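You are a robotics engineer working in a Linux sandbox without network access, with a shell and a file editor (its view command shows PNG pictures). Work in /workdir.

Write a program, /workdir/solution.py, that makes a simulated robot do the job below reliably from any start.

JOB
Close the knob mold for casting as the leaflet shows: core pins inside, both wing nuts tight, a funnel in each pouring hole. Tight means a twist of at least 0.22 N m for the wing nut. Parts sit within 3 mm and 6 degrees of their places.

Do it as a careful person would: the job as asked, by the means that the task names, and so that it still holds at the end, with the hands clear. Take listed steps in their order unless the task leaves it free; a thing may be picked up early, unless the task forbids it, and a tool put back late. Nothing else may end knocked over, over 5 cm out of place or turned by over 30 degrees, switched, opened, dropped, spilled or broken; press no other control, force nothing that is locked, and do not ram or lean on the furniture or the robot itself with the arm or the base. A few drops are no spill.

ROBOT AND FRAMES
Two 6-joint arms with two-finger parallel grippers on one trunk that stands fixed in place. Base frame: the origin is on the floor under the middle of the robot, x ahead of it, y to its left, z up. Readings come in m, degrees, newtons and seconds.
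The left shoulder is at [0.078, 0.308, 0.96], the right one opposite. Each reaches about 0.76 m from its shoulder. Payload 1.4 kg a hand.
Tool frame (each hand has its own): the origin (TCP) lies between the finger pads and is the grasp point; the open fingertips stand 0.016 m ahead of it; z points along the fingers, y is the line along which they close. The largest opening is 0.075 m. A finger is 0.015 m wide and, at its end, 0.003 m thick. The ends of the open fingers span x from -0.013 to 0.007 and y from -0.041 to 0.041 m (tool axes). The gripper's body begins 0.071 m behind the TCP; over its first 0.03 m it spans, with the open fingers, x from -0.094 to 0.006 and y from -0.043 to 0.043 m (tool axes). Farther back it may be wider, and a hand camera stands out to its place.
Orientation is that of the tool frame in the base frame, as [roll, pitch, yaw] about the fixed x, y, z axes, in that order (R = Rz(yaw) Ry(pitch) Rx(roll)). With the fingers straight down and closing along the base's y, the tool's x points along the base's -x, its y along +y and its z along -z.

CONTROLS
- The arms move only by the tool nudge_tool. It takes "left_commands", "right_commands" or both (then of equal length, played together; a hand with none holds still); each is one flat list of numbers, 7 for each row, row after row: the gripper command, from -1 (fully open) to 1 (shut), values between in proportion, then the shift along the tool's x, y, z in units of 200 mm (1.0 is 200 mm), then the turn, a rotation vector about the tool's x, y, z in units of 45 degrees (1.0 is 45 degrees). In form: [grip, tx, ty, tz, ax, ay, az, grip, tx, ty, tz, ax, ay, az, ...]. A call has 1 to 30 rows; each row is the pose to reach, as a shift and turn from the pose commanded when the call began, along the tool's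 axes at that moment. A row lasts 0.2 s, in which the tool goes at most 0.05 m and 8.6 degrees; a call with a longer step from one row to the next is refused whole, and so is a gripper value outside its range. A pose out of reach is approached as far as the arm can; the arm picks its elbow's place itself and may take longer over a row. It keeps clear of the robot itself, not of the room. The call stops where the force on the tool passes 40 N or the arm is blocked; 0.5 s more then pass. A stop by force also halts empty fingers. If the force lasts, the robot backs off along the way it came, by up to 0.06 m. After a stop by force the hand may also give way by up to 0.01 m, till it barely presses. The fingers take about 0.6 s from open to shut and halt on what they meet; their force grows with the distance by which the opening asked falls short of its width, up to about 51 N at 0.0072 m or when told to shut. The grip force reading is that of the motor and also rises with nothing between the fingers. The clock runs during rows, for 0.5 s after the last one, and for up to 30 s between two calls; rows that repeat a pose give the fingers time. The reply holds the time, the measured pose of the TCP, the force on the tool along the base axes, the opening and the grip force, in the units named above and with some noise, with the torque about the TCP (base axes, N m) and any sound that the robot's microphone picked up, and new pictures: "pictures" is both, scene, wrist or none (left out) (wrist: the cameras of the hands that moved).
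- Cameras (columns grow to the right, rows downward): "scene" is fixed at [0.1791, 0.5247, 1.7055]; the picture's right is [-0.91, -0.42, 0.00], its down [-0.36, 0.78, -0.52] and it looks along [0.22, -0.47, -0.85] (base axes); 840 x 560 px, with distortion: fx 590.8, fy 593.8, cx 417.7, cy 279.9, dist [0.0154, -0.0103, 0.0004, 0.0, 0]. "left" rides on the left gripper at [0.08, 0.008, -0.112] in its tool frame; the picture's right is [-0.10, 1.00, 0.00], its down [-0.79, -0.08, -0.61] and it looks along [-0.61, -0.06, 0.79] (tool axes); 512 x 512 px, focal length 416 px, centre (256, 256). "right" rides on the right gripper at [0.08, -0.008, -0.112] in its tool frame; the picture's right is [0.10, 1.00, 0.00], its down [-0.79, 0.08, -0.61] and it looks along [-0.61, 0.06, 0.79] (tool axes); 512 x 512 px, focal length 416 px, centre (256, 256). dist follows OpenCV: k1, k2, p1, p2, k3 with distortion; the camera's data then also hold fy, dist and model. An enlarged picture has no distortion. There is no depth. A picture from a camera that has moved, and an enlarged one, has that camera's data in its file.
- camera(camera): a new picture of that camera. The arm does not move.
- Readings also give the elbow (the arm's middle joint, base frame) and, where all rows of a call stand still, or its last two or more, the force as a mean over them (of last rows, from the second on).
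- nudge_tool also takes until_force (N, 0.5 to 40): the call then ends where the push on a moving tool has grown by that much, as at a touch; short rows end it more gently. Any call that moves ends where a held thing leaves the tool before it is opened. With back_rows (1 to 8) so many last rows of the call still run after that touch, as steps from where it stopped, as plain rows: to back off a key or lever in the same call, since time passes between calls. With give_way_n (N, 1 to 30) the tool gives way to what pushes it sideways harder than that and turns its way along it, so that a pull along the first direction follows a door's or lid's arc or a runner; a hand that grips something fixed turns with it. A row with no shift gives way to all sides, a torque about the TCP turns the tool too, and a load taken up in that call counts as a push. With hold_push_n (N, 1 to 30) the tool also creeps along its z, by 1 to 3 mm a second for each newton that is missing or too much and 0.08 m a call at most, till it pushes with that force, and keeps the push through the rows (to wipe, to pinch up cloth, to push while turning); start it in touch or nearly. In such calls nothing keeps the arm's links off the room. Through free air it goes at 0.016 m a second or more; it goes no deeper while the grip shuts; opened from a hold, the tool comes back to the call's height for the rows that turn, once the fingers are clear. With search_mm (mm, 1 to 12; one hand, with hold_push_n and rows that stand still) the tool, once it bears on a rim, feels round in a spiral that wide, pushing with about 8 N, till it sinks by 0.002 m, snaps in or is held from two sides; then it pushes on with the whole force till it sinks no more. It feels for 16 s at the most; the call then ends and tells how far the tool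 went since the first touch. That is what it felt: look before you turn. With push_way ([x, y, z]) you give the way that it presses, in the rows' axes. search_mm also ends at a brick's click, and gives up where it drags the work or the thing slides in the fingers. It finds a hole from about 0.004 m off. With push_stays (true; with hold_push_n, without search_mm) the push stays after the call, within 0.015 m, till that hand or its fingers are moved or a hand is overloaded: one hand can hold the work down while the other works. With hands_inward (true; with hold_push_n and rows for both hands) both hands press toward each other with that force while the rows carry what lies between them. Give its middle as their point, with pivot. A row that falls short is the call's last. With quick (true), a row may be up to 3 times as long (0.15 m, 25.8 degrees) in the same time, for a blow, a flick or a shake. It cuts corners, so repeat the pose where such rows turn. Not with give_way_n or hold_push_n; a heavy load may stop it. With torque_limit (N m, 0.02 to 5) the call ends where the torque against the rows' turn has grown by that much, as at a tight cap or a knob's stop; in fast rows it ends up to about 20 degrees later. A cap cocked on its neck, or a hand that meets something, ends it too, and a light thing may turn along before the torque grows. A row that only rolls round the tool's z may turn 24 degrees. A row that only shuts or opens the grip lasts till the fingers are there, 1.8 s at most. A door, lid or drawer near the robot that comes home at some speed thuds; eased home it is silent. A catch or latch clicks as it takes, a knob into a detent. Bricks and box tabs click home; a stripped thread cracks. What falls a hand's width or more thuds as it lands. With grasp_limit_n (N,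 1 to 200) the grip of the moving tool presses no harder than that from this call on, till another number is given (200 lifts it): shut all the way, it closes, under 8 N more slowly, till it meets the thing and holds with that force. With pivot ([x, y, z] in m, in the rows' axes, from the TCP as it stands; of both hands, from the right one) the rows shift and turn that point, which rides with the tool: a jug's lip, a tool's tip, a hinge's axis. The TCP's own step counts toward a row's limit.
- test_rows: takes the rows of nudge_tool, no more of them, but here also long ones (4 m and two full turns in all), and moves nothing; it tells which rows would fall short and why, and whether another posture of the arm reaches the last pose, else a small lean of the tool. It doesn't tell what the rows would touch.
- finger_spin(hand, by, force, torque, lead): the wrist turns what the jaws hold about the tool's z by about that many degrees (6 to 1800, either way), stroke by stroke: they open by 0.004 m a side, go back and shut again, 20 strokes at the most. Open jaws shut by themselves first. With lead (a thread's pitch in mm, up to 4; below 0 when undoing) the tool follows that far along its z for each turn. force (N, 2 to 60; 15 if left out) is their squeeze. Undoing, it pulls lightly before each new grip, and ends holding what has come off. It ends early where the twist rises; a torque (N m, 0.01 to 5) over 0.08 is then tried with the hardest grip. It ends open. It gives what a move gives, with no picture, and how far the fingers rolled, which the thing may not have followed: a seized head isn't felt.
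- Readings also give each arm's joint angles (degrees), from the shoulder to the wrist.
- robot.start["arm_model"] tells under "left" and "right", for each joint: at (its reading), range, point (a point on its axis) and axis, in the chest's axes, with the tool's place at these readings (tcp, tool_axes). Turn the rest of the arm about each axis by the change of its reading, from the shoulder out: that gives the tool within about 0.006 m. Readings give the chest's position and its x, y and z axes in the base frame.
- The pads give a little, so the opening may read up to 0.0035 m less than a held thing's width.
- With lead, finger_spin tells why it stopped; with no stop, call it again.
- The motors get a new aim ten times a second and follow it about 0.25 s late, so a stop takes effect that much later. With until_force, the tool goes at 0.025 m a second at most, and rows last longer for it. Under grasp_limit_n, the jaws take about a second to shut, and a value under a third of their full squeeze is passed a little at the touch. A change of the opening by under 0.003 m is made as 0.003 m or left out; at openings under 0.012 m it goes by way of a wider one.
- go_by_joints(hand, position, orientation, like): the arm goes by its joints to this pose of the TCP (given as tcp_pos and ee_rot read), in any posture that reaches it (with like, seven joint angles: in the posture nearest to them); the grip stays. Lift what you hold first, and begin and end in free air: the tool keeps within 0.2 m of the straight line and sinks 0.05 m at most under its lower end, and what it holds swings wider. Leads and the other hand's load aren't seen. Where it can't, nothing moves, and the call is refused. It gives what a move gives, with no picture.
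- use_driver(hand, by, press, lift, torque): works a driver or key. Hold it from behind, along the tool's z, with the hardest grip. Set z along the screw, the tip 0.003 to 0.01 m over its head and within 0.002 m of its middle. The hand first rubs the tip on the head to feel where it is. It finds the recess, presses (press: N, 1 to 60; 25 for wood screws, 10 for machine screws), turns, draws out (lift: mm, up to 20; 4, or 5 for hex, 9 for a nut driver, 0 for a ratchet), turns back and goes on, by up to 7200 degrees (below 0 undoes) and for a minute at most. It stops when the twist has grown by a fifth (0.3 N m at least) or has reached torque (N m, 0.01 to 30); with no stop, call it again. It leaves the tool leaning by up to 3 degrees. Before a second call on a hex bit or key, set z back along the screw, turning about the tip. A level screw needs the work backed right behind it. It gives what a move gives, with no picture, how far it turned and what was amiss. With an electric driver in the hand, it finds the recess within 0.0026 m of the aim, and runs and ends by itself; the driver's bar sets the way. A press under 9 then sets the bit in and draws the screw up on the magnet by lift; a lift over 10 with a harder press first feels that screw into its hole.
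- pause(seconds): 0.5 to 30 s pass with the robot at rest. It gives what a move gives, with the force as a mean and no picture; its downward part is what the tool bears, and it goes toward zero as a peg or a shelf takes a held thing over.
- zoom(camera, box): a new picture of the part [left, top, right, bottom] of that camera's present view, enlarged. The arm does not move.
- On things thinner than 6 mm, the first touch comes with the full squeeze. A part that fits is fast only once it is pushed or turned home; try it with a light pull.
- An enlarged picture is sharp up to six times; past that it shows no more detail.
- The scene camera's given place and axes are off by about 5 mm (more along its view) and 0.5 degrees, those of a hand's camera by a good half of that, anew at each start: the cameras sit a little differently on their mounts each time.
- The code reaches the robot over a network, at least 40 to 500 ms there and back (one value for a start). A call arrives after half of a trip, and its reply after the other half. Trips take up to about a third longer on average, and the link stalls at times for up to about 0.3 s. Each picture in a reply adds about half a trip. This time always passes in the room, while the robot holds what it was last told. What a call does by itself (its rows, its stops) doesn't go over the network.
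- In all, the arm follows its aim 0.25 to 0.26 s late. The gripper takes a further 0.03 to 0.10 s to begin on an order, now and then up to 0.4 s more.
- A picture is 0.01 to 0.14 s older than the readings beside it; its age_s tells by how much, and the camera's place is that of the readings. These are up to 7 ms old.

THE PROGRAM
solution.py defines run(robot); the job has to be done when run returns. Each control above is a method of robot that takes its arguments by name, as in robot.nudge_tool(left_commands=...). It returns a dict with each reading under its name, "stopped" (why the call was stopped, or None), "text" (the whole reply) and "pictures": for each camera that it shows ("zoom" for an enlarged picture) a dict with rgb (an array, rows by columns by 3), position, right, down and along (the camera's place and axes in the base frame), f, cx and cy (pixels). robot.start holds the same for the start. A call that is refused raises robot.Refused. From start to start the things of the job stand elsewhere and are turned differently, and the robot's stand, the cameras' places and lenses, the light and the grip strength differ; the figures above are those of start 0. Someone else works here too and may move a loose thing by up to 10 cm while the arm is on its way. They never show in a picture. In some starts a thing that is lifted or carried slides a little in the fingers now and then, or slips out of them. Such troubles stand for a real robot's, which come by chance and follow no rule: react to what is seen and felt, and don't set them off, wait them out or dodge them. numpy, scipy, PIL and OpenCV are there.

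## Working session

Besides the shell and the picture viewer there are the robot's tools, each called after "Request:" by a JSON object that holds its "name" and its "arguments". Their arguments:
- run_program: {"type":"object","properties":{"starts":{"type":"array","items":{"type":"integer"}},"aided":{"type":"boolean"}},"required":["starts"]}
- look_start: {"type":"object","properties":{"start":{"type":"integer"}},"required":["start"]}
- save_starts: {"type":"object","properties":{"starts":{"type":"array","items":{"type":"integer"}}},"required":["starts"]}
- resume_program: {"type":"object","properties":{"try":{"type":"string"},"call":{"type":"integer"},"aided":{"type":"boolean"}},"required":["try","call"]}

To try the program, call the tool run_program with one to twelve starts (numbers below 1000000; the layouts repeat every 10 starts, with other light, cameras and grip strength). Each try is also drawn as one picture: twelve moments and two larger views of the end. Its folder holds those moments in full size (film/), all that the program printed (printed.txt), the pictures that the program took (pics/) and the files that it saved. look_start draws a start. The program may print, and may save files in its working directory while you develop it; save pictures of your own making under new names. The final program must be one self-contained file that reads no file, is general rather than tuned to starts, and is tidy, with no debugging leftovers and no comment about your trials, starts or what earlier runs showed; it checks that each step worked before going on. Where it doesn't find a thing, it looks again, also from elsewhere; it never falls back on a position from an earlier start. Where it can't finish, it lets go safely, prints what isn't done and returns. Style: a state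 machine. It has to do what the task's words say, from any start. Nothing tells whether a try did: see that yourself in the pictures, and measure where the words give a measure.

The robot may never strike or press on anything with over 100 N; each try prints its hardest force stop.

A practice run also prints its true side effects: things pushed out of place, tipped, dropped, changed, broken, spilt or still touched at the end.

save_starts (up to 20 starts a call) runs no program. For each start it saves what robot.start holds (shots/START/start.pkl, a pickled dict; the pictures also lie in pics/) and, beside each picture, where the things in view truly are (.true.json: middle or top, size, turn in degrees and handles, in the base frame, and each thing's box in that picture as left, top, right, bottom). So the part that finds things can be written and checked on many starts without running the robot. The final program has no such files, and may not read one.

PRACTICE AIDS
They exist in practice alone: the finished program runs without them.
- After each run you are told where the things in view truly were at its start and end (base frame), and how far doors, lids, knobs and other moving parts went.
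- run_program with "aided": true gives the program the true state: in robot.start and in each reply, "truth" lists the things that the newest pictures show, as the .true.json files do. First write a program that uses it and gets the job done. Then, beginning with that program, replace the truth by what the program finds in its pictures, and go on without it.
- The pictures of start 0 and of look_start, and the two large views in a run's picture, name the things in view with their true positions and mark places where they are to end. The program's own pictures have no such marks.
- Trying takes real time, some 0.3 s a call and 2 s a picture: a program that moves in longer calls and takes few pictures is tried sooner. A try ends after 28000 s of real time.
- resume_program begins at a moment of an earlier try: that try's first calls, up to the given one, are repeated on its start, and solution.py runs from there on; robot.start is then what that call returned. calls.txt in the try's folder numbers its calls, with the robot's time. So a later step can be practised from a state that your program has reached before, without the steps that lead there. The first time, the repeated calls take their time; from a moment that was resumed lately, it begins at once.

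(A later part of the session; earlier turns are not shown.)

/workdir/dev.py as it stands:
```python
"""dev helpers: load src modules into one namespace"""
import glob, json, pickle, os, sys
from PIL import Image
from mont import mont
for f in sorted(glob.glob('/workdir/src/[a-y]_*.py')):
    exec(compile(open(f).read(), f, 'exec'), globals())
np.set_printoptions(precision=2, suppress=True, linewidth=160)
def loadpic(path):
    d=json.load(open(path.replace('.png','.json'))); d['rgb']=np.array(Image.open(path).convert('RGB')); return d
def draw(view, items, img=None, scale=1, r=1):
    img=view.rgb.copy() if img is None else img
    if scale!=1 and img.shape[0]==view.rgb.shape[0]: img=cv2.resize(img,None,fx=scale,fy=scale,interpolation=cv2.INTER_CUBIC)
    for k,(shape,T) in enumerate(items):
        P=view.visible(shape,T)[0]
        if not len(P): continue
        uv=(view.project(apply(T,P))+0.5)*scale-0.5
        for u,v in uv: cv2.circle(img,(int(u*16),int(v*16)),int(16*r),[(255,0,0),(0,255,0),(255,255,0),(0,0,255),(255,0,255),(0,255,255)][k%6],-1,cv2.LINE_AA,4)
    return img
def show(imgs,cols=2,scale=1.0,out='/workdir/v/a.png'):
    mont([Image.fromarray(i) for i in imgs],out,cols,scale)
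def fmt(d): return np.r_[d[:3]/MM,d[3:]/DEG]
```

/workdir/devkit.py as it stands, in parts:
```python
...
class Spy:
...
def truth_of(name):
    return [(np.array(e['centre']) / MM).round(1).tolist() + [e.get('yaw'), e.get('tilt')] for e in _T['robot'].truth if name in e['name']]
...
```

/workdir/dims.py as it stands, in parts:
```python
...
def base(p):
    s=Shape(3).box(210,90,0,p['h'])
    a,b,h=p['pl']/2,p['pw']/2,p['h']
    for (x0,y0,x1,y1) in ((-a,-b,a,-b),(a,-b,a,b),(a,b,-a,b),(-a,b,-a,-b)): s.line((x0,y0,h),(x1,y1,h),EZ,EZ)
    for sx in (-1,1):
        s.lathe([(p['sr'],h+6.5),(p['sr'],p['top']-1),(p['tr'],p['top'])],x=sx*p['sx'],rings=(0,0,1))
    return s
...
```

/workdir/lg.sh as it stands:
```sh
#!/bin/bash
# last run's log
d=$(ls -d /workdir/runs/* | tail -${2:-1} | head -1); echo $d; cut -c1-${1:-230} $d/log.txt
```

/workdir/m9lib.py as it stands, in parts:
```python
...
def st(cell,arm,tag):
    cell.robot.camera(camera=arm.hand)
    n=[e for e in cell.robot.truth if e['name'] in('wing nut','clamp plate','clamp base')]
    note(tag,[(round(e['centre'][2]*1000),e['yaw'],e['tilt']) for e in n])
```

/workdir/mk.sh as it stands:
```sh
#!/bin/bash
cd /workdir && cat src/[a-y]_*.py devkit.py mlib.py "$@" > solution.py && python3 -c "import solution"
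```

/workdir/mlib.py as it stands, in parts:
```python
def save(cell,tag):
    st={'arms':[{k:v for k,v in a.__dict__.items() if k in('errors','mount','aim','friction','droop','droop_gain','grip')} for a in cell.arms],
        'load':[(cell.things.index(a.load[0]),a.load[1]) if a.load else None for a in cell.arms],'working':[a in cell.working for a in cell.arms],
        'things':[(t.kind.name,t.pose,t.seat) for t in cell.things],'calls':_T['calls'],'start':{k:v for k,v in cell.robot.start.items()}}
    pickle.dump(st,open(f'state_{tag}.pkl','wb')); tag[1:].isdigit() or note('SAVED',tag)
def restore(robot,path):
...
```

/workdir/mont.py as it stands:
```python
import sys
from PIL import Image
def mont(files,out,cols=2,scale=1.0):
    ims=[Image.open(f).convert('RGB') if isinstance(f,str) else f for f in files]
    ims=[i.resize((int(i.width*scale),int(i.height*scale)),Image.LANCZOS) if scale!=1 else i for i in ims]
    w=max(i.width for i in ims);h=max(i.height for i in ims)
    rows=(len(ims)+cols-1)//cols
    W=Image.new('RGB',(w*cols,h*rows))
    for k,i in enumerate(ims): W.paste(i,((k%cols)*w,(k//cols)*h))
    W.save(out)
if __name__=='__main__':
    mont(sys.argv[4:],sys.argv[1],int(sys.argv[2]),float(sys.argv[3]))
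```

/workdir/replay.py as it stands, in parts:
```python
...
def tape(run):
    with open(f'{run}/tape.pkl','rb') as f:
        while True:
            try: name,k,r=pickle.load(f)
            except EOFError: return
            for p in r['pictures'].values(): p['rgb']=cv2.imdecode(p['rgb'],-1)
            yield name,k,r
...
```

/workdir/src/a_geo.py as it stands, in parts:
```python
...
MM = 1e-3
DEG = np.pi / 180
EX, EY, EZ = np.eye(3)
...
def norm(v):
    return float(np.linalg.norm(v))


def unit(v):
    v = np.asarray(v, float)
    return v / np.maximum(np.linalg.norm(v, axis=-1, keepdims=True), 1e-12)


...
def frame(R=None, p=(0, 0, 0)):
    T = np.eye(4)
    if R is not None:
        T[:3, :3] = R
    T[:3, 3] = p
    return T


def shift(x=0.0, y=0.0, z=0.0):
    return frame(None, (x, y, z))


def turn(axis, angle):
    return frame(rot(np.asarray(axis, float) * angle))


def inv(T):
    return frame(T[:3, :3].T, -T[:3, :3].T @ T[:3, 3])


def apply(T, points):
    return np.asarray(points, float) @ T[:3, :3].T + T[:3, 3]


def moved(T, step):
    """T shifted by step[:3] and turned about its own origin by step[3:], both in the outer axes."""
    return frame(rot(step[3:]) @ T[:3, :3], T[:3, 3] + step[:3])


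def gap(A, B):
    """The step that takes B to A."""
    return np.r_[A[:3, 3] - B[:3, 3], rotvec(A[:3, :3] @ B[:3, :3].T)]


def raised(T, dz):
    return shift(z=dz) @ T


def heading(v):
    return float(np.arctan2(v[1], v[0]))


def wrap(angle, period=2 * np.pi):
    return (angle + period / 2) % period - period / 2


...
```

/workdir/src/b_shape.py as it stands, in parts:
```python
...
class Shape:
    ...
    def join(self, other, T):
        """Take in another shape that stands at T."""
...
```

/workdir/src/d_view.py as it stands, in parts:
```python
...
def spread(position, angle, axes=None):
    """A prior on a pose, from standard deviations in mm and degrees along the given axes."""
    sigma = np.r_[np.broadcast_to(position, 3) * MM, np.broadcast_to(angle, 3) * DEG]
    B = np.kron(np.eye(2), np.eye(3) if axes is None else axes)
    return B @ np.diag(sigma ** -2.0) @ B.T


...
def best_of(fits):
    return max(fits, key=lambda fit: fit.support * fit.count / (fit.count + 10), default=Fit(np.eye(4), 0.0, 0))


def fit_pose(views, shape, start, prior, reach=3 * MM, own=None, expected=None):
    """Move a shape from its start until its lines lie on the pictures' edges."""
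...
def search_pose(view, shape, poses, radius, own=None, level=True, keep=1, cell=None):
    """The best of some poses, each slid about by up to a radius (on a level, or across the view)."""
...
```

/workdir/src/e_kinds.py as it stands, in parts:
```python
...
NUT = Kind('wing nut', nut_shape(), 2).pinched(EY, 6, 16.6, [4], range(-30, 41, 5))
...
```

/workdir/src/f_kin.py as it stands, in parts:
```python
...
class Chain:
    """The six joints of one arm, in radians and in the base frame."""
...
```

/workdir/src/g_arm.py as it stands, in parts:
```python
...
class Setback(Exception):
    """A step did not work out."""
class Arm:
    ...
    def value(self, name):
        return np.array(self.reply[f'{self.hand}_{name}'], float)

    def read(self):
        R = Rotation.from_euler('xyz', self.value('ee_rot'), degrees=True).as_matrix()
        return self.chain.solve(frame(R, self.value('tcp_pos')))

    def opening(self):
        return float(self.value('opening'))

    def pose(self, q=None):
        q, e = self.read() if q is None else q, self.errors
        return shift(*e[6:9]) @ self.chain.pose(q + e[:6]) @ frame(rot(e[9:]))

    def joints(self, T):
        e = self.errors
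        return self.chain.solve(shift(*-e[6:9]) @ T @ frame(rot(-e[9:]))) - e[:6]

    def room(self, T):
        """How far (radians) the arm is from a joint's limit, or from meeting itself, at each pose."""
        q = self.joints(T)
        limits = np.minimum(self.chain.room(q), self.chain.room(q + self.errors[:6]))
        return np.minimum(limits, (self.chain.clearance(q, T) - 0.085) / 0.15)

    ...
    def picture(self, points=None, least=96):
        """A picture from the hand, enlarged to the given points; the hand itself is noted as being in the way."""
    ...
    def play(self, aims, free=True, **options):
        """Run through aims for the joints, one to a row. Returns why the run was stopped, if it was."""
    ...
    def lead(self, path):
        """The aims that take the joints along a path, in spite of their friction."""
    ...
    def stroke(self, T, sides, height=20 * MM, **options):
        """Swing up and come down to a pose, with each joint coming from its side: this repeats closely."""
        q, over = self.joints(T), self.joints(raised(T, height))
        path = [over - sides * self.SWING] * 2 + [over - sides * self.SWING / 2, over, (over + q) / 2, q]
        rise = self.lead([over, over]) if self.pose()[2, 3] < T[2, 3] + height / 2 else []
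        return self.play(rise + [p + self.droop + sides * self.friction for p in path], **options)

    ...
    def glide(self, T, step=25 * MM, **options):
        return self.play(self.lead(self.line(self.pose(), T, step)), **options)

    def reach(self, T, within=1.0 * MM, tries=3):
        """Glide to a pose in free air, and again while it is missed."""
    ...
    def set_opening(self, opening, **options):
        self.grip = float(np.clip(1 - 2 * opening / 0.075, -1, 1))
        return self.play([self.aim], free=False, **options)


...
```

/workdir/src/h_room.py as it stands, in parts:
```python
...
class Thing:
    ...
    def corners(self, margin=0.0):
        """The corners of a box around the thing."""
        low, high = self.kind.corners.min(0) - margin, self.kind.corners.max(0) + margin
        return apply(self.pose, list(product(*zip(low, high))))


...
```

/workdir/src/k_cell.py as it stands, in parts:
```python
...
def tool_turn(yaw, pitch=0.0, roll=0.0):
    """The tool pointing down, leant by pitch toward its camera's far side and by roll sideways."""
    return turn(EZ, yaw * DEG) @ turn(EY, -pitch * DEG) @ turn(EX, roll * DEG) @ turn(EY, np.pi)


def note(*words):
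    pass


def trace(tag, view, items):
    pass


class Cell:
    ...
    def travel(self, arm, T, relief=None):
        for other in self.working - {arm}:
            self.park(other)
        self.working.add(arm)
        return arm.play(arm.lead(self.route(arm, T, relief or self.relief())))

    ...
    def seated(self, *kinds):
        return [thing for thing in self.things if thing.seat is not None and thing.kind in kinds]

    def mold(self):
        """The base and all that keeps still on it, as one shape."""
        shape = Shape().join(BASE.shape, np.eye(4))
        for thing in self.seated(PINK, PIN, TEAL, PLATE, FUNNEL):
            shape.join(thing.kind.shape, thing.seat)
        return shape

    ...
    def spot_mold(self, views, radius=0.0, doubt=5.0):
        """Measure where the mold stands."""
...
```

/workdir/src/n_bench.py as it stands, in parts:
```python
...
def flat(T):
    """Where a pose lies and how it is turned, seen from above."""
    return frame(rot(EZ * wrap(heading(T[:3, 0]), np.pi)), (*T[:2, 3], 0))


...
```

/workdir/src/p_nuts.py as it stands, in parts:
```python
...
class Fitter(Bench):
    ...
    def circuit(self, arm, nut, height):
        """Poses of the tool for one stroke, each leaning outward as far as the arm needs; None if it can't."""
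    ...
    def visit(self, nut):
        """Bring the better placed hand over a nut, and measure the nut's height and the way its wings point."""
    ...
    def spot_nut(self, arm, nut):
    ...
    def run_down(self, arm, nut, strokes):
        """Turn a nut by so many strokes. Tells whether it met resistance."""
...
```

```bash
cd /workdir && cat > t.py <<'EOF'
from dev import *
import replay
for i,(n,k,r) in enumerate(replay.tape('runs/030_start27')):
    c=341+i
    if n=='nudge_tool' and (508<=c<=515 or 526<=c<=535 or 540<=c<=563 or 584<=c<=590 or 603<=c<=610):
        h='left' if 'left_commands' in k else 'right'
        R=Rotation.from_euler('xyz',r[h+'_ee_rot'],degrees=True).as_matrix(); tip=np.array(r[h+'_tcp_pos'])+R@(-0.003,0,0.015)
        print(c,h[0],(tip*1000).round(1),'yaw %.0f lean %.0f ytilt %.0f'%(heading(R[:,1])/DEG,np.arccos(-R[2,2])/DEG,np.arcsin(R[2,1])/DEG),r[h+'_ft_force'],r[h+'_wrist_torque'],'%.1f'%(r[h+'_opening']*1000),r[h+'_finger_force'],'S' if r['stopped'] else '')
EOF
python3 t.py
```

```text
508 l [368.7 -17.5 841.2] yaw -10 lean 6 ytilt 3 [2.6, -3.6, 0.0] [0.01, 0.04, 0.09] 25.8 1.0 
509 l [368.5 -17.6 841.5] yaw -17 lean 6 ytilt 4 [0.3, -1.6, 0.7] [-0.01, -0.01, 0.07] 25.8 1.8 
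510 l [368.5 -18.2 842.3] yaw -25 lean 6 ytilt 4 [3.4, -4.8, 0.9] [0.0, 0.04, 0.04] 25.8 1.3 
511 l [369.  -17.3 842.3] yaw -32 lean 6 ytilt 4 [0.4, -0.5, 0.4] [-0.04, -0.03, 0.13] 25.8 1.9 
512 l [367.8 -18.2 843. ] yaw -40 lean 6 ytilt 5 [2.3, -2.8, -0.7] [0.0, 0.0, 0.11] 25.8 1.4 
513 l [367.8 -18.1 843.5] yaw -46 lean 6 ytilt 5 [1.4, -3.1, 0.7] [-0.02, 0.0, 0.31] 26.5 4.1 
514 l [368.9 -17.  843.8] yaw -53 lean 6 ytilt 5 [1.2, -2.8, -0.7] [-0.04, -0.03, 0.29] 26.9 4.7 
515 l [367.8 -17.  852.3] yaw -41 lean 6 ytilt 5 [1.1, -1.5, 0.3] [-0.03, -0.04, -0.05] 25.8 0.2 S
526 l [379.  160.1 836.9] yaw 138 lean 5 ytilt -5 [-2.7, 0.9, -0.1] [0.0, -0.01, 0.06] 25.8 0.6 
527 l [379.1 160.1 836.6] yaw 131 lean 5 ytilt -5 [0.2, 0.3, 0.4] [-0.01, 0.03, 0.09] 25.8 1.4 
528 l [379.1 159.3 835.9] yaw 123 lean 5 ytilt -5 [-2.4, 1.8, 0.0] [-0.06, -0.03, 0.04] 25.8 0.6 
529 l [379.4 159.  835.7] yaw 116 lean 6 ytilt -5 [-3.0, 1.3, -1.3] [0.02, 0.02, 0.12] 26.2 2.1 
530 l [380.2 159.9 835. ] yaw 109 lean 5 ytilt -4 [-0.5, 1.3, 0.3] [-0.03, 0.04, 0.13] 26.2 1.4 
531 l [381.8 160.1 834.7] yaw 102 lean 5 ytilt -4 [0.8, 2.0, -0.1] [-0.08, 0.03, 0.09] 26.2 2.4 
532 l [383.1 160.2 834.5] yaw 94 lean 6 ytilt -4 [-1.8, 1.8, -0.3] [-0.07, -0.03, 0.21] 26.9 5.7 
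533 l [383.4 159.4 834.4] yaw 87 lean 6 ytilt -3 [-2.0, 1.9, 0.1] [-0.08, 0.0, 0.25] 26.9 6.6 
534 l [391.4 156.  835.7] yaw 82 lean 7 ytilt -3 [2.2, 1.1, 0.3] [-0.17, 0.08, 0.47] 27.2 7.6 
535 l [392.6 160.1 857.9] yaw 94 lean 7 ytilt -4 [0.7, -0.5, -2.0] [0.02, -0.03, -0.02] 25.8 0.1 S
540 l [376.1 -18.  871. ] yaw 154 lean 6 ytilt -5 [-1.5, 1.9, -0.3] [0.0, -0.01, -0.06] 25.8 0.1 
541 l [374.1 -17.9 846.5] yaw 154 lean 6 ytilt -5 [1.1, -0.6, 1.4] [-0.01, 0.07, -0.03] 25.8 0.1 
542 l [373.5 -15.3 843. ] yaw 147 lean 5 ytilt -5 [-2.9, 2.0, -0.7] [-0.02, 0.0, 0.03] 25.8 0.1 
543 l [373.  -15.6 843.6] yaw 139 lean 6 ytilt -5 [-2.8, 2.5, -0.2] [0.01, 0.01, 0.03] 25.8 0.0 
544 l [372.4 -15.9 842.2] yaw 132 lean 5 ytilt -5 [-3.8, 4.2, -0.6] [0.02, -0.07, 0.05] 25.8 0.0 
545 l [371.5 -15.  842. ] yaw 125 lean 5 ytilt -5 [-4.8, 3.4, -0.4] [0.0, -0.07, 0.18] 26.2 1.5 
546 l [371.3 -15.2 841.5] yaw 119 lean 5 ytilt -5 [-5.0, 2.9, 0.5] [-0.04, -0.08, 0.32] 26.9 6.3 
547 l [371.8 -14.7 841.7] yaw 110 lean 5 ytilt -5 [0.2, -0.2, 0.0] [0.02, -0.01, 0.03] 25.8 0.6 S
548 l [372.2 -14.4 840.7] yaw 103 lean 5 ytilt -5 [-3.7, 3.0, 0.0] [-0.05, -0.04, 0.13] 26.2 2.2 
549 l [374.  -13.8 840.2] yaw 95 lean 5 ytilt -5 [-1.6, 2.5, 1.5] [0.01, 0.03, 0.11] 26.2 2.0 
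550 l [375.  -14.  839.9] yaw 88 lean 6 ytilt -5 [-2.6, 3.6, -0.9] [-0.11, -0.04, 0.25] 27.2 7.9 
551 l [376.3 -14.3 839.6] yaw 81 lean 6 ytilt -4 [-3.2, 2.5, -0.6] [-0.1, -0.01, 0.27] 27.5 9.1 
552 l [376.2 -15.3 839.3] yaw 73 lean 6 ytilt -4 [-1.7, 2.1, -1.0] [-0.04, -0.01, 0.17] 27.5 9.8 
553 l [375.9 -15.8 839.2] yaw 66 lean 6 ytilt -4 [-2.7, 4.4, 0.1] [-0.17, 0.03, 0.25] 28.2 12.1 
554 l [375.4 -17.1 839. ] yaw 58 lean 6 ytilt -3 [-3.0, 3.4, -0.4] [-0.13, -0.03, 0.29] 28.6 14.9 
555 l [374.6 -19.5 839. ] yaw 51 lean 7 ytilt -3 [-0.3, 1.8, -0.3] [-0.14, 0.02, 0.25] 28.6 15.0 
556 l [373.  -20.6 838.3] yaw 42 lean 6 ytilt -2 [-4.0, 5.4, -0.3] [-0.17, 0.02, 0.15] 28.6 14.9 
557 l [372.8 -22.6 839.8] yaw 35 lean 7 ytilt -2 [3.3, -2.8, 0.0] [-0.13, 0.13, 0.23] 28.6 15.8 
558 l [371.8 -27.2 839.1] yaw 27 lean 8 ytilt -1 [0.1, 0.9, -0.9] [-0.04, -0.02, 0.0] 25.8 0.0 S
559 l [371.4 -27.1 840.4] yaw 19 lean 8 ytilt -0 [3.2, -4.7, -1.3] [-0.05, -0.01, 0.08] 25.8 0.2 
560 l [370.  -29.3 840.2] yaw 12 lean 8 ytilt 1 [-1.6, 0.2, -2.9] [-0.04, 0.0, 0.09] 25.8 0.1 
561 l [369.6 -31.  840.9] yaw 4 lean 8 ytilt 2 [-0.3, -2.6, -1.1] [-0.01, -0.03, 0.06] 25.8 0.2 
562 l [368.3 -33.2 841.7] yaw -4 lean 9 ytilt 3 [2.4, -5.7, 0.1] [-0.01, 0.04, 0.08] 25.8 0.1 
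563 l [367.2 -34.4 842.5] yaw -11 lean 9 ytilt 3 [2.8, -5.1, -0.5] [-0.02, 0.05, 0.09] 25.8 0.1 
584 r [370.9   0.4 836.7] yaw 106 lean 2 ytilt 1 [2.9, 3.4, -0.5] [-0.04, 0.01, 0.01] 25.8 0.0 
585 r [370.   -0.2 837. ] yaw 98 lean 2 ytilt 1 [5.3, 5.4, -0.4] [-0.05, 0.04, 0.05] 25.8 0.0 
586 r [370.1  -0.2 837.2] yaw 91 lean 2 ytilt 0 [3.2, 2.7, -0.3] [-0.03, 0.06, 0.06] 25.8 0.3 
587 r [371.1   1.2 836.9] yaw 83 lean 2 ytilt -0 [1.8, 1.7, 0.2] [-0.02, 0.01, 0.05] 25.8 0.0 
588 r [370.    0.9 836.9] yaw 76 lean 2 ytilt -0 [3.4, 2.9, 0.0] [-0.03, -0.03, 0.06] 25.8 1.4 
589 r [369.8   1.3 837.2] yaw 71 lean 2 ytilt 0 [2.6, 2.6, 0.2] [-0.05, -0.13, 0.45] 27.2 8.6 
590 r [367.9   0.2 863.8] yaw 83 lean 2 ytilt 0 [-2.4, -2.2, -2.2] [-0.01, -0.04, -0.03] 25.8 0.1 
603 l [391.1 157.5 835.9] yaw 116 lean 5 ytilt -5 [-3.4, 0.8, -0.4] [-0.01, -0.05, 0.08] 25.8 0.1 
604 l [390.6 156.1 836.1] yaw 108 lean 5 ytilt -5 [-3.0, 0.8, -0.2] [0.0, -0.02, 0.0] 25.8 0.1 
605 l [389.8 155.7 835.2] yaw 101 lean 5 ytilt -4 [-5.6, 1.6, 0.0] [-0.01, -0.1, 0.04] 25.8 0.1 
606 l [390.  155.8 835.1] yaw 94 lean 5 ytilt -4 [-2.2, 1.6, 0.3] [-0.01, -0.09, 0.07] 26.2 2.0 
607 l [390.6 155.6 834.9] yaw 87 lean 5 ytilt -3 [-2.1, 1.5, -0.4] [-0.09, 0.06, 0.14] 26.5 4.5 
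608 l [390.9 155.4 834.5] yaw 80 lean 5 ytilt -3 [-3.7, 1.8, 0.4] [0.04, 0.0, 0.23] 26.9 5.4 
609 l [392.3 154.8 835.6] yaw 74 lean 6 ytilt -2 [0.7, 1.9, -2.0] [-0.04, 0.09, 0.51] 28.6 14.7 
610 l [396.3 156.8 835.1] yaw 85 lean 6 ytilt -3 [0.2, 0.1, 0.1] [0.0, -0.05, 0.01] 25.8 0.0 S
```

View /workdir/runs/030_start27/film.png

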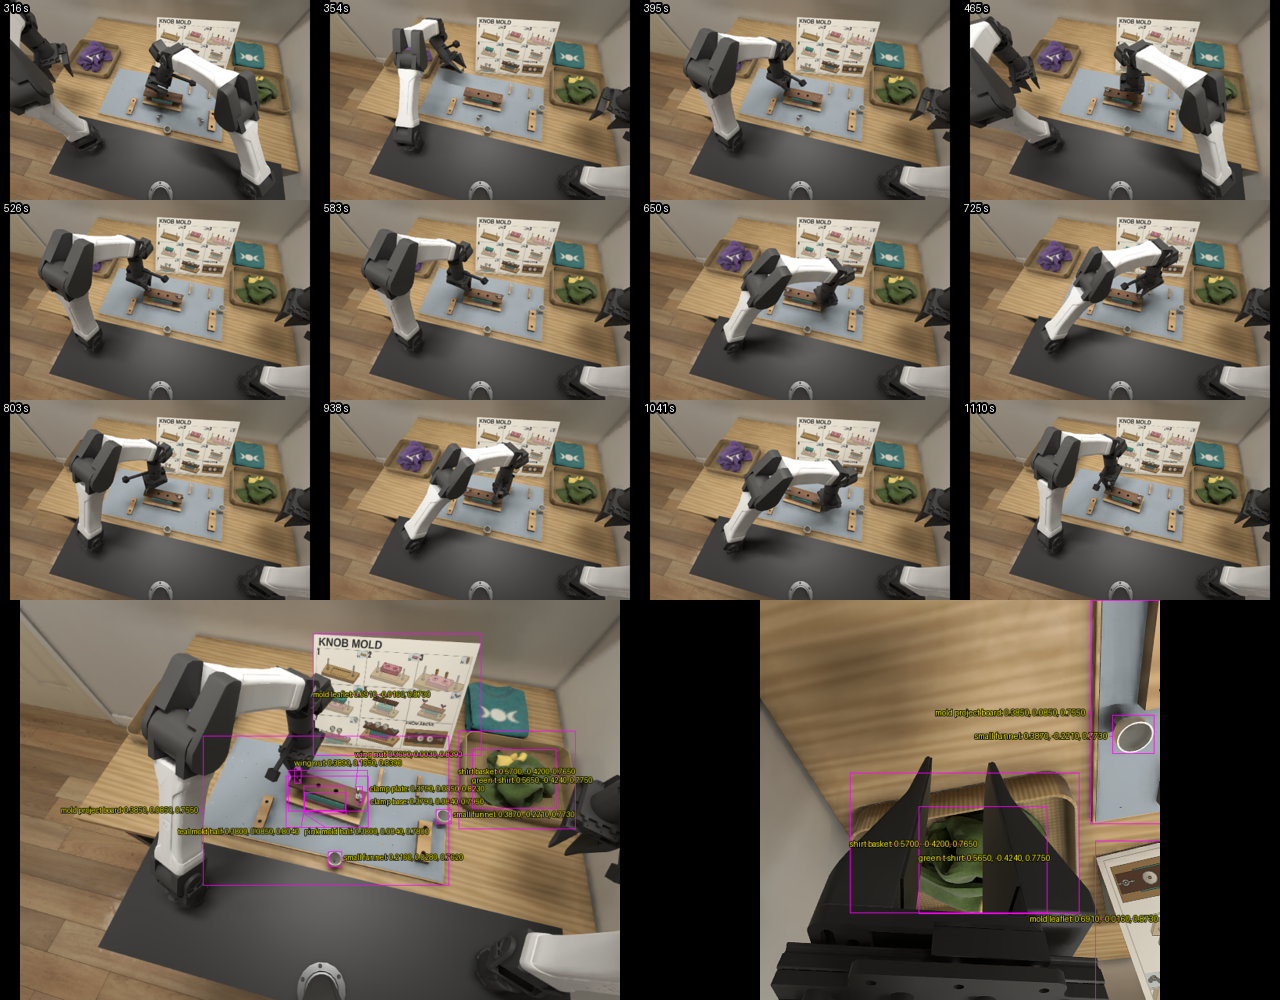

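```bash
cd /workdir && cat > m10.py <<'EOF'
Job=Fitter
def run(robot):
    robot=Spy(robot); cell=restore(robot,'/workdir/runs/029_start27/state_down.pkl')
    nuts=cell.seated(NUT)[::-1]; done=set()
    for nut in nuts:
        arm=cell.visit(nut); cell.run_down(arm,nut,2); st(cell,arm,'st')
    save(cell,'near')
    for rnd in range(4):
        for nut in nuts:
            arm=cell.arms[1 if nut is nuts[0] else 0]
            poses=cell.circuit(arm,nut,nut.seat[2,3]); arm.grip=1-2*.056/.075
            cell.travel(arm,raised(poses[7],0.03)); cell.spot_nut(arm,nut); poses=cell.circuit(arm,nut,nut.seat[2,3])
            off=[wrap(heading(T[:3,1])-heading(nut.pose[:3,0]),np.pi) for T in poses]
            i=next(i for i,a in enumerate(off) if abs(a)<=7.6*DEG); c=nut.pose[:3,3]
            about=lambda a,T: shift(*c)@turn(EZ,a)@shift(*-c)@T
            T0=about(-off[i],poses[i]); cell.travel(arm,raised(T0,.025)); arm.reach(T0,1.5*MM,2); arm.set_opening(0)
            T0=arm.pose(); log=['open %.1f'%(arm.opening()/MM)]; hits=0
            for k in range(1,(14-i)*3+1):
                T=about(-5*k*DEG,T0)
                s=arm.play(arm.lead([arm.joints(T)])*3,free=False)
                mz=arm.value('wrist_torque')[2]
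                log.append('%.0f:%.2f'%(heading(arm.pose()[:3,1])/DEG,mz)+('S' if s else ''))
                if mz>0.42: break
            note(arm.hand,' '.join(log),arm.opening(),gap(arm.pose(),T))
            arm.play([arm.read()],free=False); arm.set_opening(.056); arm.glide(raised(arm.pose(),.03)); st(cell,arm,'st'); note(truth_of('base'))
    save(cell,'tight')
EOF
./mk.sh m9lib.py m10.py
```

```text
(no output)
```

Request:
{"name": "resume_program", "arguments": {"try": "029_start27", "call": 341, "aided": true}}

```text
start 27: the program crashed; ended at 886 s after 87 calls; force stops 0; side effects: none; picture: runs/031_start27/film.png
truly, at the start (base frame, m): pink mold half middle [0.245, 0.315, 0.765], turned 51.0 degrees; teal mold half middle [0.507, 0.372, 0.765], turned -13.0 degrees; clamp plate middle [0.485, -0.105, 0.766], turned -90.0 degrees; core pin middle [0.417, 0.311, 0.766], turned -25.0 degrees; small funnel middle [0.387, -0.221, 0.773], turned -106.0 degrees; core pin middle [0.242, 0.13, 0.766], turned -57.0 degrees; small funnel middle [0.216, 0.028, 0.762], turned 160.0 degrees; wing nut middle [0.304, -0.131, 0.759], turned -162.0 degrees; wing nut middle [0.271, 0.084, 0.759], turned -11.0 degrees; clamp base middle [0.375, 0.085, 0.795], turned -90.0 degrees; mold project board middle [0.385, 0.085, 0.755], turned -90.0 degrees; mold leaflet middle [0.691, -0.016, 0.873], turned -82.0 degrees; green t-shirt middle [0.565, -0.424, 0.775], its own corners (two of the hem, then the upper outer ends) [[0.522, -0.424, 0.745], [0.565, -0.44, 0.745], [0.614, -0.504, 0.745], [0.554, -0.318, 0.747]], the middle of its top edge [0.616, -0.399, 0.745], 20% lying open
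truly, at the end (base frame, m): pink mold half middle [0.369, 0.084, 0.78], turned -98.0 degrees; teal mold half middle [0.369, 0.085, 0.804], turned -98.0 degrees; clamp plate middle [0.369, 0.085, 0.823], turned -98.0 degrees; small funnel middle [0.216, 0.028, 0.762], turned 160.0 degrees; wing nut middle [0.381, 0.165, 0.839], turned -39.0 degrees; wing nut middle [0.357, 0.003, 0.84], turned -157.0 degrees; clamp base middle [0.369, 0.084, 0.795], turned -98.0 degrees; mold project board middle [0.385, 0.085, 0.755], turned -90.0 degrees; mold leaflet middle [0.691, -0.016, 0.873], turned -82.0 degrees; purple t-shirt middle [0.574, 0.594, 0.775], its own corners (two of the hem, then the upper outer ends) [[0.618, 0.594, 0.745], [0.575, 0.61, 0.745], [0.526, 0.674, 0.745], [0.585, 0.488, 0.747]], the middle of its top edge [0.524, 0.57, 0.745], 20% lying open; shirt basket middle [0.57, 0.59, 0.765], turned -90.0 degrees
Traceback (most recent call last):
  File "solution.py", line 1834, in run
    cell.travel(arm,raised(poses[7],0.03)); cell.spot_nut(arm,nut); poses=cell.circuit(arm,nut,nut.seat[2,3])
                                            ~~~~~~~~~~~~~^^^^^^^^^
  File "solution.py", line 1704, in spot_nut
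    raise Setback('a wing nut has left its stud')
<run_path>.Setback: a wing nut has left its stud
```

```bash
cd /workdir && ./lg.sh 600 | grep -v -E ' mold '
```

```text
/workdir/runs/031_start27
[344 724s] nut 0.721 [82.6, 0.8, 78.3] -105
[347 736s] stroke 1 [0.01, 0.07, 0.06] None
[350 745s] stroke 2 [0.07, 0.02, 0.08] None
[352 747s] st [(823, -91.0, 0), (841, 96.0, 0), (840, -105.0, 0), (795, -91.0, 0)]
[355 752s] nut 0.664 [-81.7, 1.0, 76.7] -83.7
[358 764s] stroke 1 [-0.02, -0.03, 0.08] None
[361 773s] stroke 2 [-0.1, -0.01, 0.11] None
[363 775s] st [(823, -91.0, 0), (839, 96.0, 0), (840, -105.0, 0), (795, -91.0, 0)]
[363 775s] SAVED near
[368 788s] nut 0.655 [82.6, 0.8, 77.4] 75.2
[381 810s] right open 42.5 71:0.08 66:0.10 60:0.11 56:0.08 51:0.10 45:0.07 40:0.07 35:0.11 30:0.03 0.0425 [-0.5 1.3 -0.8 0.1 0.1 0. ]
[385 813s] st [(823, -91.0, 0), (839, 95.0, 0), (840, -151.0, 0), (795, -91.0, 0)]
[385 813s] [[376.0, 85.0, 795.0, -91.0, 0]]
[389 823s] nut 0.618 [-81.7, 1.0, 76.2] -84.7
[419 868s] left open 42.5 91:0.07 86:0.11 81:0.02 76:0.08 71:0.08 67:0.11 61:0.07 56:0.06 51:0.07 46:0.05 41:0.06 36:0.10 31:0.08 26:0.07 21:0.10 16:0.04 11:0.04 7:0.16 1:0.09 -3:0.14 -8:0.17 -14:0.12 -18:0.17 -24:0.13 -29:0.15 -34:0.08 -39:0.10 0.0425 [-0.9 -0.3 0.9 -0.3 0. 0.3]
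[423 871s] st [(823, -98.0, 0), (839, -39.0, 0), (840, -157.0, 0), (795, -98.0, 0)]
[423 871s] [[369.0, 84.0, 795.0, -98.0, 0]]
[428 885s] nut 0.431 [82.6, 0.8, 77.0] 24.2
```

```bash
cd /workdir && cat > t.py <<'EOF'
from dev import *
import replay
for run in sorted(glob.glob('runs/026*')+glob.glob('runs/027*')):
    out={}
    for i,(n,k,r) in enumerate(replay.tape(run)):
        if i==0:
            ch={h:Chain(r,h) for h in('left','right')}; last=r
            if run.endswith('30'): print(ch['left'].cross, apply(inv(ch['left'].tool),ch['left'].points[5]))
        if n=='nudge_tool':
            h='left' if 'left_commands' in k else 'right'
            d=r[h+'_joint angles'][6]-last[h+'_joint angles'][6]
            R=Rotation.from_euler('xyz',r[h+'_ee_rot'],degrees=True).as_matrix()
            if abs(d)>10: out.setdefault(h,[]).append(np.sign(d)*(np.array(r[h+'_wrist_torque'])@R[:,2]))
            last=r
    print(run,{h:(np.mean(v).round(3),np.std(v).round(3),len(v)) for h,v in out.items()})
EOF
python3 t.py
```

```text
[-0.04  0.   -0.17] [-0.04  0.   -0.13]
runs/026_start30 {'right': (np.float64(-0.038), np.float64(0.024), 10), 'left': (np.float64(0.022), np.float64(0.031), 12)}
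runs/026_start31 {'right': (np.float64(-0.022), np.float64(0.009), 9), 'left': (np.float64(0.013), np.float64(0.022), 10)}
runs/026_start32 {'right': (np.float64(-0.028), np.float64(0.028), 11), 'left': (np.float64(0.019), np.float64(0.026), 7)}
runs/026_start33 {'right': (np.float64(-0.025), np.float64(0.021), 15), 'left': (np.float64(0.031), np.float64(0.023), 18)}
runs/026_start34 {'right': (np.float64(-0.021), np.float64(0.02), 14), 'left': (np.float64(0.013), np.float64(0.018), 11)}
runs/026_start35 {'right': (np.float64(-0.025), np.float64(0.018), 11), 'left': (np.float64(0.03), np.float64(0.032), 11)}
runs/026_start36 {'right': (np.float64(-0.021), np.float64(0.028), 20), 'left': (np.float64(0.017), np.float64(0.02), 15)}
runs/026_start37 {'right': (np.float64(-0.039), np.float64(0.012), 3), 'left': (np.float64(0.028), np.float64(0.022), 13)}
runs/026_start38 {'right': (np.float64(-0.02), np.float64(0.014), 10), 'left': (np.float64(0.02), np.float64(0.024), 15)}
runs/026_start39 {'right': (np.float64(-0.031), np.float64(0.019), 7), 'left': (np.float64(0.029), np.float64(0.025), 18)}
runs/027_start43 {'right': (np.float64(-0.025), np.float64(0.026), 11), 'left': (np.float64(0.023), np.float64(0.029), 12)}
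runs/027_start45 {'right': (np.float64(-0.022), np.float64(0.026), 11), 'left': (np.float64(0.032), np.float64(0.022), 13)}
runs/027_start46 {'right': (np.float64(-0.031), np.float64(0.013), 12), 'left': (np.float64(0.015), np.float64(0.033), 12)}
runs/027_start47 {'right': (np.float64(-0.022), np.float64(0.019), 13), 'left': (np.float64(0.027), np.float64(0.025), 10)}
runs/027_start48 {'right': (np.float64(-0.025), np.float64(0.021), 11), 'left': (np.float64(0.024), np.float64(0.026), 10)}
runs/027_start49 {'right': (np.float64(-0.03), np.float64(0.017), 13), 'left': (np.float64(0.015), np.float64(0.02), 12)}
```

```bash
cd /workdir
cat > src/p_nuts.py <<'EOF'


# ---------------------------------------------------------------- turning the wing nuts

class Fitter(Bench):
    """Turns a nut with both fingertips, a little apart, against its wings: half a turn to a stroke."""

    ROLLS = np.arange(105, -106, -15)
    PITCH = 1.25 * MM
    TWIST = 0.38        # N m as read: the 0.22 that count as tight, the wrist's friction and a margin

    def circuit(self, arm, nut, height):
        """Poses of the tool for one stroke, each leaning outward as far as the arm needs; None if it can't."""
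        centre = apply(self.base.pose, (*nut.seat[:2, 3], height + 10 * MM))
        out = unit((centre - arm.chain.foot) * (1, 1, 0))
        poses = np.array([[shift(*centre) @ turn(np.cross(out, EZ), lean * DEG) @ tool_turn(heading(out) / DEG + roll)
                           @ shift(3 * MM, 0, -15 * MM) for lean in range(0, 37, 2)] for roll in self.ROLLS])
        able = np.minimum(arm.room(poses), arm.room(raised(poses, 0.02)) + 2 * DEG) > 4 * DEG
        return poses[np.arange(len(poses)), able.argmax(1)] if able.any(1).all() else None

    def visit(self, nut):
        """Bring the better placed hand over a nut, and measure the nut's height and the way its wings point."""
        options = [(arm, self.circuit(arm, nut, nut.seat[2, 3])) for arm in self.arms]
        options = [(arm, poses) for arm, poses in options if poses is not None]
        if not options:
            raise Setback('a wing nut is out of reach')
        arm, poses = min(options, key=lambda option: norm(nut.pose[:2, 3] - option[0].chain.foot[:2])
                         - 0.05 * (option[0] in self.working))
        arm.grip = 1 - 2 * 0.021 / 0.075
        self.travel(arm, raised(poses[len(poses) // 2], 0.03))
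        self.spot_nut(arm, nut)
        return arm

    def spot_nut(self, arm, nut):
        """Measure a nut on its stud; returns how far it has been screwed on since it was last seen, within half a turn."""
        views = [arm.picture()]
        if not self.spot_mold(views, 0.02):
            raise Setback('the mold is not where it was')
        views.append(arm.picture(nut.corners(14 * MM)))
        self.spot_mold(views, 0, 1)
        found = search_pose(views[1], NUT.shape, [nut.pose @ turn(EZ, a * DEG) for a in range(0, 180, 8)], 4 * MM, nut, keep=3)
        fit = best_of(fit_pose(views[1:], NUT.shape, T, spread((0.03, 0.03, 3), (1, 1, 8)), 2.5 * MM, nut,
                               frame(T[:3, :3], nut.pose[:3, 3])) for _, T in found)
        on_base = inv(self.base.pose) @ fit.pose
        note('nut', fit.support, (on_base[:3, 3] / MM).round(1).tolist(), heading(on_base[:3, 0]) / DEG)
        trace('nut', views[1], [(NUT.shape, fit.pose), (self.mold(), self.base.pose)])
        if fit.support < 0.45:
            self.things.remove(nut)
            raise Setback('a wing nut has left its stud')
        turned = wrap(heading(nut.seat[:3, 0]) - heading(on_base[:3, 0]), np.pi)
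        nut.seat = frame(flat(on_base)[:3, :3], (*nut.seat[:2, 3], on_base[2, 3]))
        nut.pose = self.base.pose @ nut.seat
        return turned

    def engage(self, arm, nut):
        """Set the fingertips down behind the wings. Returns the poses of this stroke."""
        poses = self.circuit(arm, nut, nut.seat[2, 3])
        behind = [(heading(T[:3, 1]) - heading(nut.pose[:3, 0])) % np.pi for T in poses]
        poses = poses[next(i for i, angle in enumerate(behind) if 72 * DEG < angle < 108 * DEG):]
        self.travel(arm, raised(poses[0], 0.022))
        arm.glide(poses[0], 12 * MM)
        return poses

    def run_down(self, arm, nut, strokes):
        """Turn a nut by so many strokes; a single one is made with more care. Tells whether it met resistance."""
        poses = self.engage(arm, nut)
        for count in range(1, strokes + 1):
            stopped = arm.play(arm.lead(arm.joints(poses[1:])), free=False, quick=strokes > 1,
                               torque_limit=0.2 if strokes > 1 else 0.13)
            note('stroke', count, arm.value('wrist_torque').tolist(), stopped)
            if stopped or count == strokes:
                break
            last, poses = poses[-1], self.circuit(arm, nut, nut.seat[2, 3] - count * self.PITCH / 2)
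            back = [last @ turn(EZ, -15 * DEG), *raised(poses[-2::-2], 0.022), raised(poses[0], 0.022)]
            arm.play(arm.lead(arm.joints(np.array(back))), quick=True)
            arm.glide(poses[0], 12 * MM)
        self.disengage(arm)
        return bool(stopped)

    def tighten(self, arm, nut):
        """Turn a nut in small steps till it withstands the twist or the mold may be sliding. Returns the twist."""
        poses = self.engage(arm, nut)
        path = [moved(a, gap(b, a) * i / 10) for a, b in zip(poses, poses[1:]) for i in range(10)]
        twists, at, strained = [0.0], 0, 0
        while np.mean(twists[-2:]) < self.TWIST and strained < 12:
            at += 4 if twists[-1] < 0.12 else 2 if twists[-1] < 0.28 else int(twists[-1] < self.TWIST)
            if at >= len(path):
                break
            if arm.play(arm.lead([arm.joints(path[at])]), free=False):
                note('stopped')
            twists.append(arm.value('wrist_torque')[2])
            strained += twists[-1] > 0.28
        note('twists', np.round(twists, 2).tolist(), gap(arm.pose(), path[min(at, len(path) - 1)]), arm.value('finger_force'))
        self.disengage(arm)
        return float(np.mean(twists[-2:]))

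    @staticmethod
    def disengage(arm):
        """Take the fingers off the wings and lift them clear."""
        eased = arm.pose() @ turn(EZ, -15 * DEG)
        for _ in range(3):
            if not arm.play(arm.lead(arm.joints(np.array([eased, raised(eased, 0.015), raised(eased, 0.03)]))), free=False):
                break
EOF
cat > m10.py <<'EOF'
Job=Fitter
def run(robot):
    robot=Spy(robot); cell=restore(robot,'/workdir/runs/031_start27/state_near.pkl')
    nuts=cell.seated(NUT)[::-1]; snug=set(); held=False
    for n in range(14):
        nut=nuts[n%2]; arm=cell.visit(nut)
        if nut not in snug:
            if not cell.run_down(arm,nut,1): st(cell,arm,'st'); held=False; continue
            snug.add(nut); cell.spot_nut(arm,nut); st(cell,arm,'st')
        tw=cell.tighten(arm,nut); turned=cell.spot_nut(arm,nut); st(cell,arm,'st'); note(arm.hand,'twist',tw,'turned',turned/DEG,truth_of('base'))
        if held and tw>0.33 and abs(turned)<10*DEG: break
        held=tw>0.33
    save(cell,'tight')
    for i in range(8): robot.pause(seconds=30)
    for nut in nuts:
        arm=cell.visit(nut); tw=cell.tighten(arm,nut); turned=cell.spot_nut(arm,nut); st(cell,arm,'st'); note(arm.hand,'twist',tw,'turned',turned/DEG,truth_of('base'))
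EOF
./mk.sh m9lib.py m10.py
```

```text
(no output)
```

Request:
{"name": "resume_program", "arguments": {"try": "031_start27", "call": 363, "aided": true}}

```text
start 27: the program ran to its end; ended at 1281 s after 202 calls; force stops 0; side effects: none; picture: runs/032_start27/film.png
truly, at the start (base frame, m): pink mold half middle [0.245, 0.315, 0.765], turned 51.0 degrees; teal mold half middle [0.507, 0.372, 0.765], turned -13.0 degrees; clamp plate middle [0.485, -0.105, 0.766], turned -90.0 degrees; core pin middle [0.417, 0.311, 0.766], turned -25.0 degrees; small funnel middle [0.387, -0.221, 0.773], turned -106.0 degrees; core pin middle [0.242, 0.13, 0.766], turned -57.0 degrees; small funnel middle [0.216, 0.028, 0.762], turned 160.0 degrees; wing nut middle [0.304, -0.131, 0.759], turned -162.0 degrees; wing nut middle [0.271, 0.084, 0.759], turned -11.0 degrees; clamp base middle [0.375, 0.085, 0.795], turned -90.0 degrees; mold project board middle [0.385, 0.085, 0.755], turned -90.0 degrees; mold leaflet middle [0.691, -0.016, 0.873], turned -82.0 degrees; green t-shirt middle [0.565, -0.424, 0.775], its own corners (two of the hem, then the upper outer ends) [[0.522, -0.424, 0.745], [0.565, -0.44, 0.745], [0.614, -0.504, 0.745], [0.554, -0.318, 0.747]], the middle of its top edge [0.616, -0.399, 0.745], 20% lying open
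truly, at the end (base frame, m): pink mold half middle [0.38, 0.085, 0.78], turned -95.0 degrees; teal mold half middle [0.38, 0.085, 0.804], turned -95.0 degrees; clamp plate middle [0.379, 0.086, 0.823], turned -95.0 degrees; small funnel middle [0.387, -0.221, 0.773], turned -106.0 degrees; small funnel middle [0.216, 0.028, 0.762], turned 160.0 degrees; wing nut middle [0.387, 0.167, 0.839], turned -2.0 degrees; wing nut middle [0.372, 0.003, 0.839], turned 32.0 degrees; clamp base middle [0.38, 0.085, 0.795], turned -95.0 degrees; mold project board middle [0.385, 0.085, 0.755], turned -90.0 degrees; green t-shirt middle [0.565, -0.424, 0.775], its own corners (two of the hem, then the upper outer ends) [[0.522, -0.424, 0.745], [0.565, -0.44, 0.745], [0.614, -0.504, 0.745], [0.554, -0.318, 0.747]], the middle of its top edge [0.616, -0.399, 0.745], 20% lying open; mold leaflet middle [0.691, -0.016, 0.873], turned -82.0 degrees; shirt basket middle [0.57, -0.42, 0.765], turned -90.0 degrees
```

```bash
cd /workdir && ./lg.sh 400 | grep -v -E ' mold '
```

```text
/workdir/runs/032_start27
[366 780s] nut 0.686 [82.6, 0.8, 77.4] -14.8
[369 796s] stroke 1 [0.01, 0.11, 0.22] None
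[371 798s] st [(823, -91.0, 0), (839, 96.0, 0), (839, 69.0, 0), (795, -91.0, 0)]
[374 803s] nut 0.642 [-81.7, 1.0, 75.3] -173
[377 813s] <nudge_tool> {'quick': False, 'torque_limit': 0.13} stopped in row 6 (left hand): the torque grew by the amount asked; the commanded pose is now the measured one
[377 813s] stroke 1 [0.01, 0.02, 0.02] stopped in row 6 (left hand): the torque grew by the amount asked; the commanded pose is now the measured one
[380 815s] nut 0.563 [-81.7, 1.0, 75.8] 169
[381 815s] st [(823, -91.0, 0), (839, 79.0, 0), (839, 69.0, 0), (795, -91.0, 0)]
[391 829s] <nudge_tool> {} stopped in row 1 (left hand): the held thing left the tool; the commanded pose is now the measured one
[391 829s] stopped
[404 842s] <nudge_tool> {} stopped in row 1 (left hand): the held thing left the tool; the commanded pose is now the measured one
[404 842s] stopped
[406 844s] twists [0.0, 0.08, 0.07, 0.05, 0.02, 0.06, 0.08, 0.17, 0.0, 0.13, 0.2, 0.04, 0.15, 0.21, 0.28, 0.12, 0.22, 0.24, 0.4, 0.21, 0.12, 0.05, 0.53, 0.4] [5.8 0.3 1.4 -0.3 -0.8 3. ] 9.6
[407 845s] <nudge_tool> {} stopped in row 4 (left hand): the held thing left the tool; the commanded pose is now the measured one
[410 847s] nut 0.611 [-81.7, 1.0, 74.6] 127
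[411 847s] st [(823, -93.0, 0), (839, 35.0, 0), (839, 67.0, 0), (795, -93.0, 0)]
[411 847s] left twist 0.465 turned 42.9 [[378.0, 85.0, 795.0, -93.0, 0]]
[414 853s] nut 0.715 [82.6, 0.8, 76.4] -19.6
[417 864s] <nudge_tool> {'quick': False, 'torque_limit': 0.13} stopped in row 6 (left hand): the torque grew by the amount asked; the commanded pose is now the measured one
[417 864s] stroke 1 [0.09, 0.02, -0.01] stopped in row 6 (left hand): the torque grew by the amount asked; the commanded pose is now the measured one
[420 866s] nut 0.658 [82.6, 0.8, 76.4] -22.4
[421 866s] st [(823, -93.0, 0), (839, 35.0, 0), (839, 65.0, 0), (795, -93.0, 0)]
[431 880s] <nudge_tool> {} stopped in row 1 (left hand): the held thing left the tool; the commanded pose is now the measured one
[431 880s] stopped
[433 883s] <nudge_tool> {} stopped in row 1 (left hand): the held thing left the tool; the commanded pose is now the measured one
[433 883s] stopped
[436 886s] <nudge_tool> {} stopped in row 1 (left hand): the held thing left the tool; the commanded pose is now the measured one
[436 886s] stopped
[460 910s] twists [0.0, 0.07, 0.06, 0.03, 0.02, 0.03, 0.08, 0.42, 0.03, 0.37, 0.06, 0.09, 0.31, 0.05, 0.06, 0.05, 0.05, 0.03, 0.05, 0.1, 0.07, 0.12, 0.05, 0.08, 0.07, 0.08, 0.04, 0.02, 0.07, 0.03, 0.02, 0.01, 0.07, 0.02, 0.06, 0.04, 0.03, 0.04] [-0.2 -0.7 -0.6 0.3 0.2 4.5] 0.1
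[463 912s] nut 0.553 [82.6, 0.8, 76.1] 131
[464 912s] st [(823, -93.0, 0), (839, 35.0, 0), (839, 38.0, 0), (795, -93.0, 0)]
[464 912s] left twist 0.035 turned 26.7 [[378.0, 85.0, 795.0, -93.0, 0]]
[467 921s] nut 0.71 [-81.7, 1.0, 75.2] 127
[479 938s] twists [0.0, 0.04, 0.01, 0.06, 0.03, 0.03, 0.09, 0.15, 0.29, 0.35, 0.51] [0.6 -0.6 0.6 -0.1 -0.1 2.5] 6.4
[480 940s] <nudge_tool> {} stopped in row 3 (left hand): the held thing left the tool; the commanded pose is now the measured one
[483 941s] nut 0.745 [-81.7, 1.0, 74.6] -54.7
[484 941s] st [(823, -94.0, 0), (839, 31.0, 0), (839, 37.0, 0), (795, -94.0, 0)]
[484 941s] left twist 0.43 turned 1.9 [[379.0, 85.0, 795.0, -94.0, 0]]
[487 947s] nut 0.732 [82.6, 0.8, 75.2] -49.8
[500 966s] twists [0.0, 0.03, 0.03, 0.07, 0.1, 0.06, 0.05, 0.04, 0.16, 0.22, 0.5, 0.4] [0. 1.4 1.4 0.4 0.4 2.5] 6.8
[501 967s] <nudge_tool> {} stopped in row 4 (left hand): the held thing left the tool; the commanded pose is now the measured one
[504 968s] nut 0.757 [82.6, 0.8, 75.2] -51.4
[505 968s] st [(823, -94.0, 0), (839, 31.0, 0), (839, 34.0, 0), (795, -94.0, 0)]
[505 968s] left twist 0.45 turned 1.64 [[379.0, 85.0, 795.0, -94.0, 0]]
[505 968s] SAVED tight
[516 1220s] nut 0.634 [82.6, 0.8, 74.9] 127
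[528 1238s] twists [0.0, 0.01, 0.02, 0.03, 0.05, 0.04, 0.07, 0.06, 0.07, 0.46, 0.42] [-1. 2.7 -1.2 0.8 0.7 2.4] 7.1
[529 1240s] <nudge_tool> {} stopped in row 3 (left hand): the held thing left the tool; the commanded pose is now the measured one
[532 1241s] nut 0.764 [82.6, 0.8, 75.3] 127
[533 1241s] st [(823, -95.0, 0), (839, 31.0, 0), (839, 32.0, 0), (795, -95.0, 0)]
[533 1241s] left twist 0.44 turned 0.064 [[379.0, 85.0, 795.0, -95.0, 0]]
[536 1247s] nut 0.731 [-81.7, 1.0, 75.1] 125
[548 1264s] <nudge_tool> {} stopped in row 1 (left hand): the held thing left the tool; the commanded pose is now the measured one
[548 1264s] stopped
[553 1268s] <nudge_tool> {} stopped in row 1 (left hand): the held thing left the tool; the commanded pose is now the measured one
[553 1268s] stopped
[560 1275s] twists [0.0, 0.04, 0.05, 0.06, 0.05, 0.05, 0.04, 0.06, 0.16, 0.25, 0.12, 0.15, 0.18, 0.09, 0.21, 0.23, 0.33, 0.21, 0.26, 0.18, 0.31, 0.39, 0.39] [4.9 -1.5 1.8 -0.5 -1.1 2.3] 9.5
[561 1277s] <nudge_tool> {} stopped in row 4 (left hand): the held thing left the tool; the commanded pose is now the measured one
[564 1279s] nut 0.715 [-81.7, 1.0, 75.6] 93.3
[565 1279s] st [(823, -95.0, 0), (839, -2.0, 0), (839, 32.0, 0), (795, -95.0, 0)]
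[565 1279s] left twist 0.39 turned 31.4 [[380.0, 85.0, 795.0, -95.0, 0]]
```

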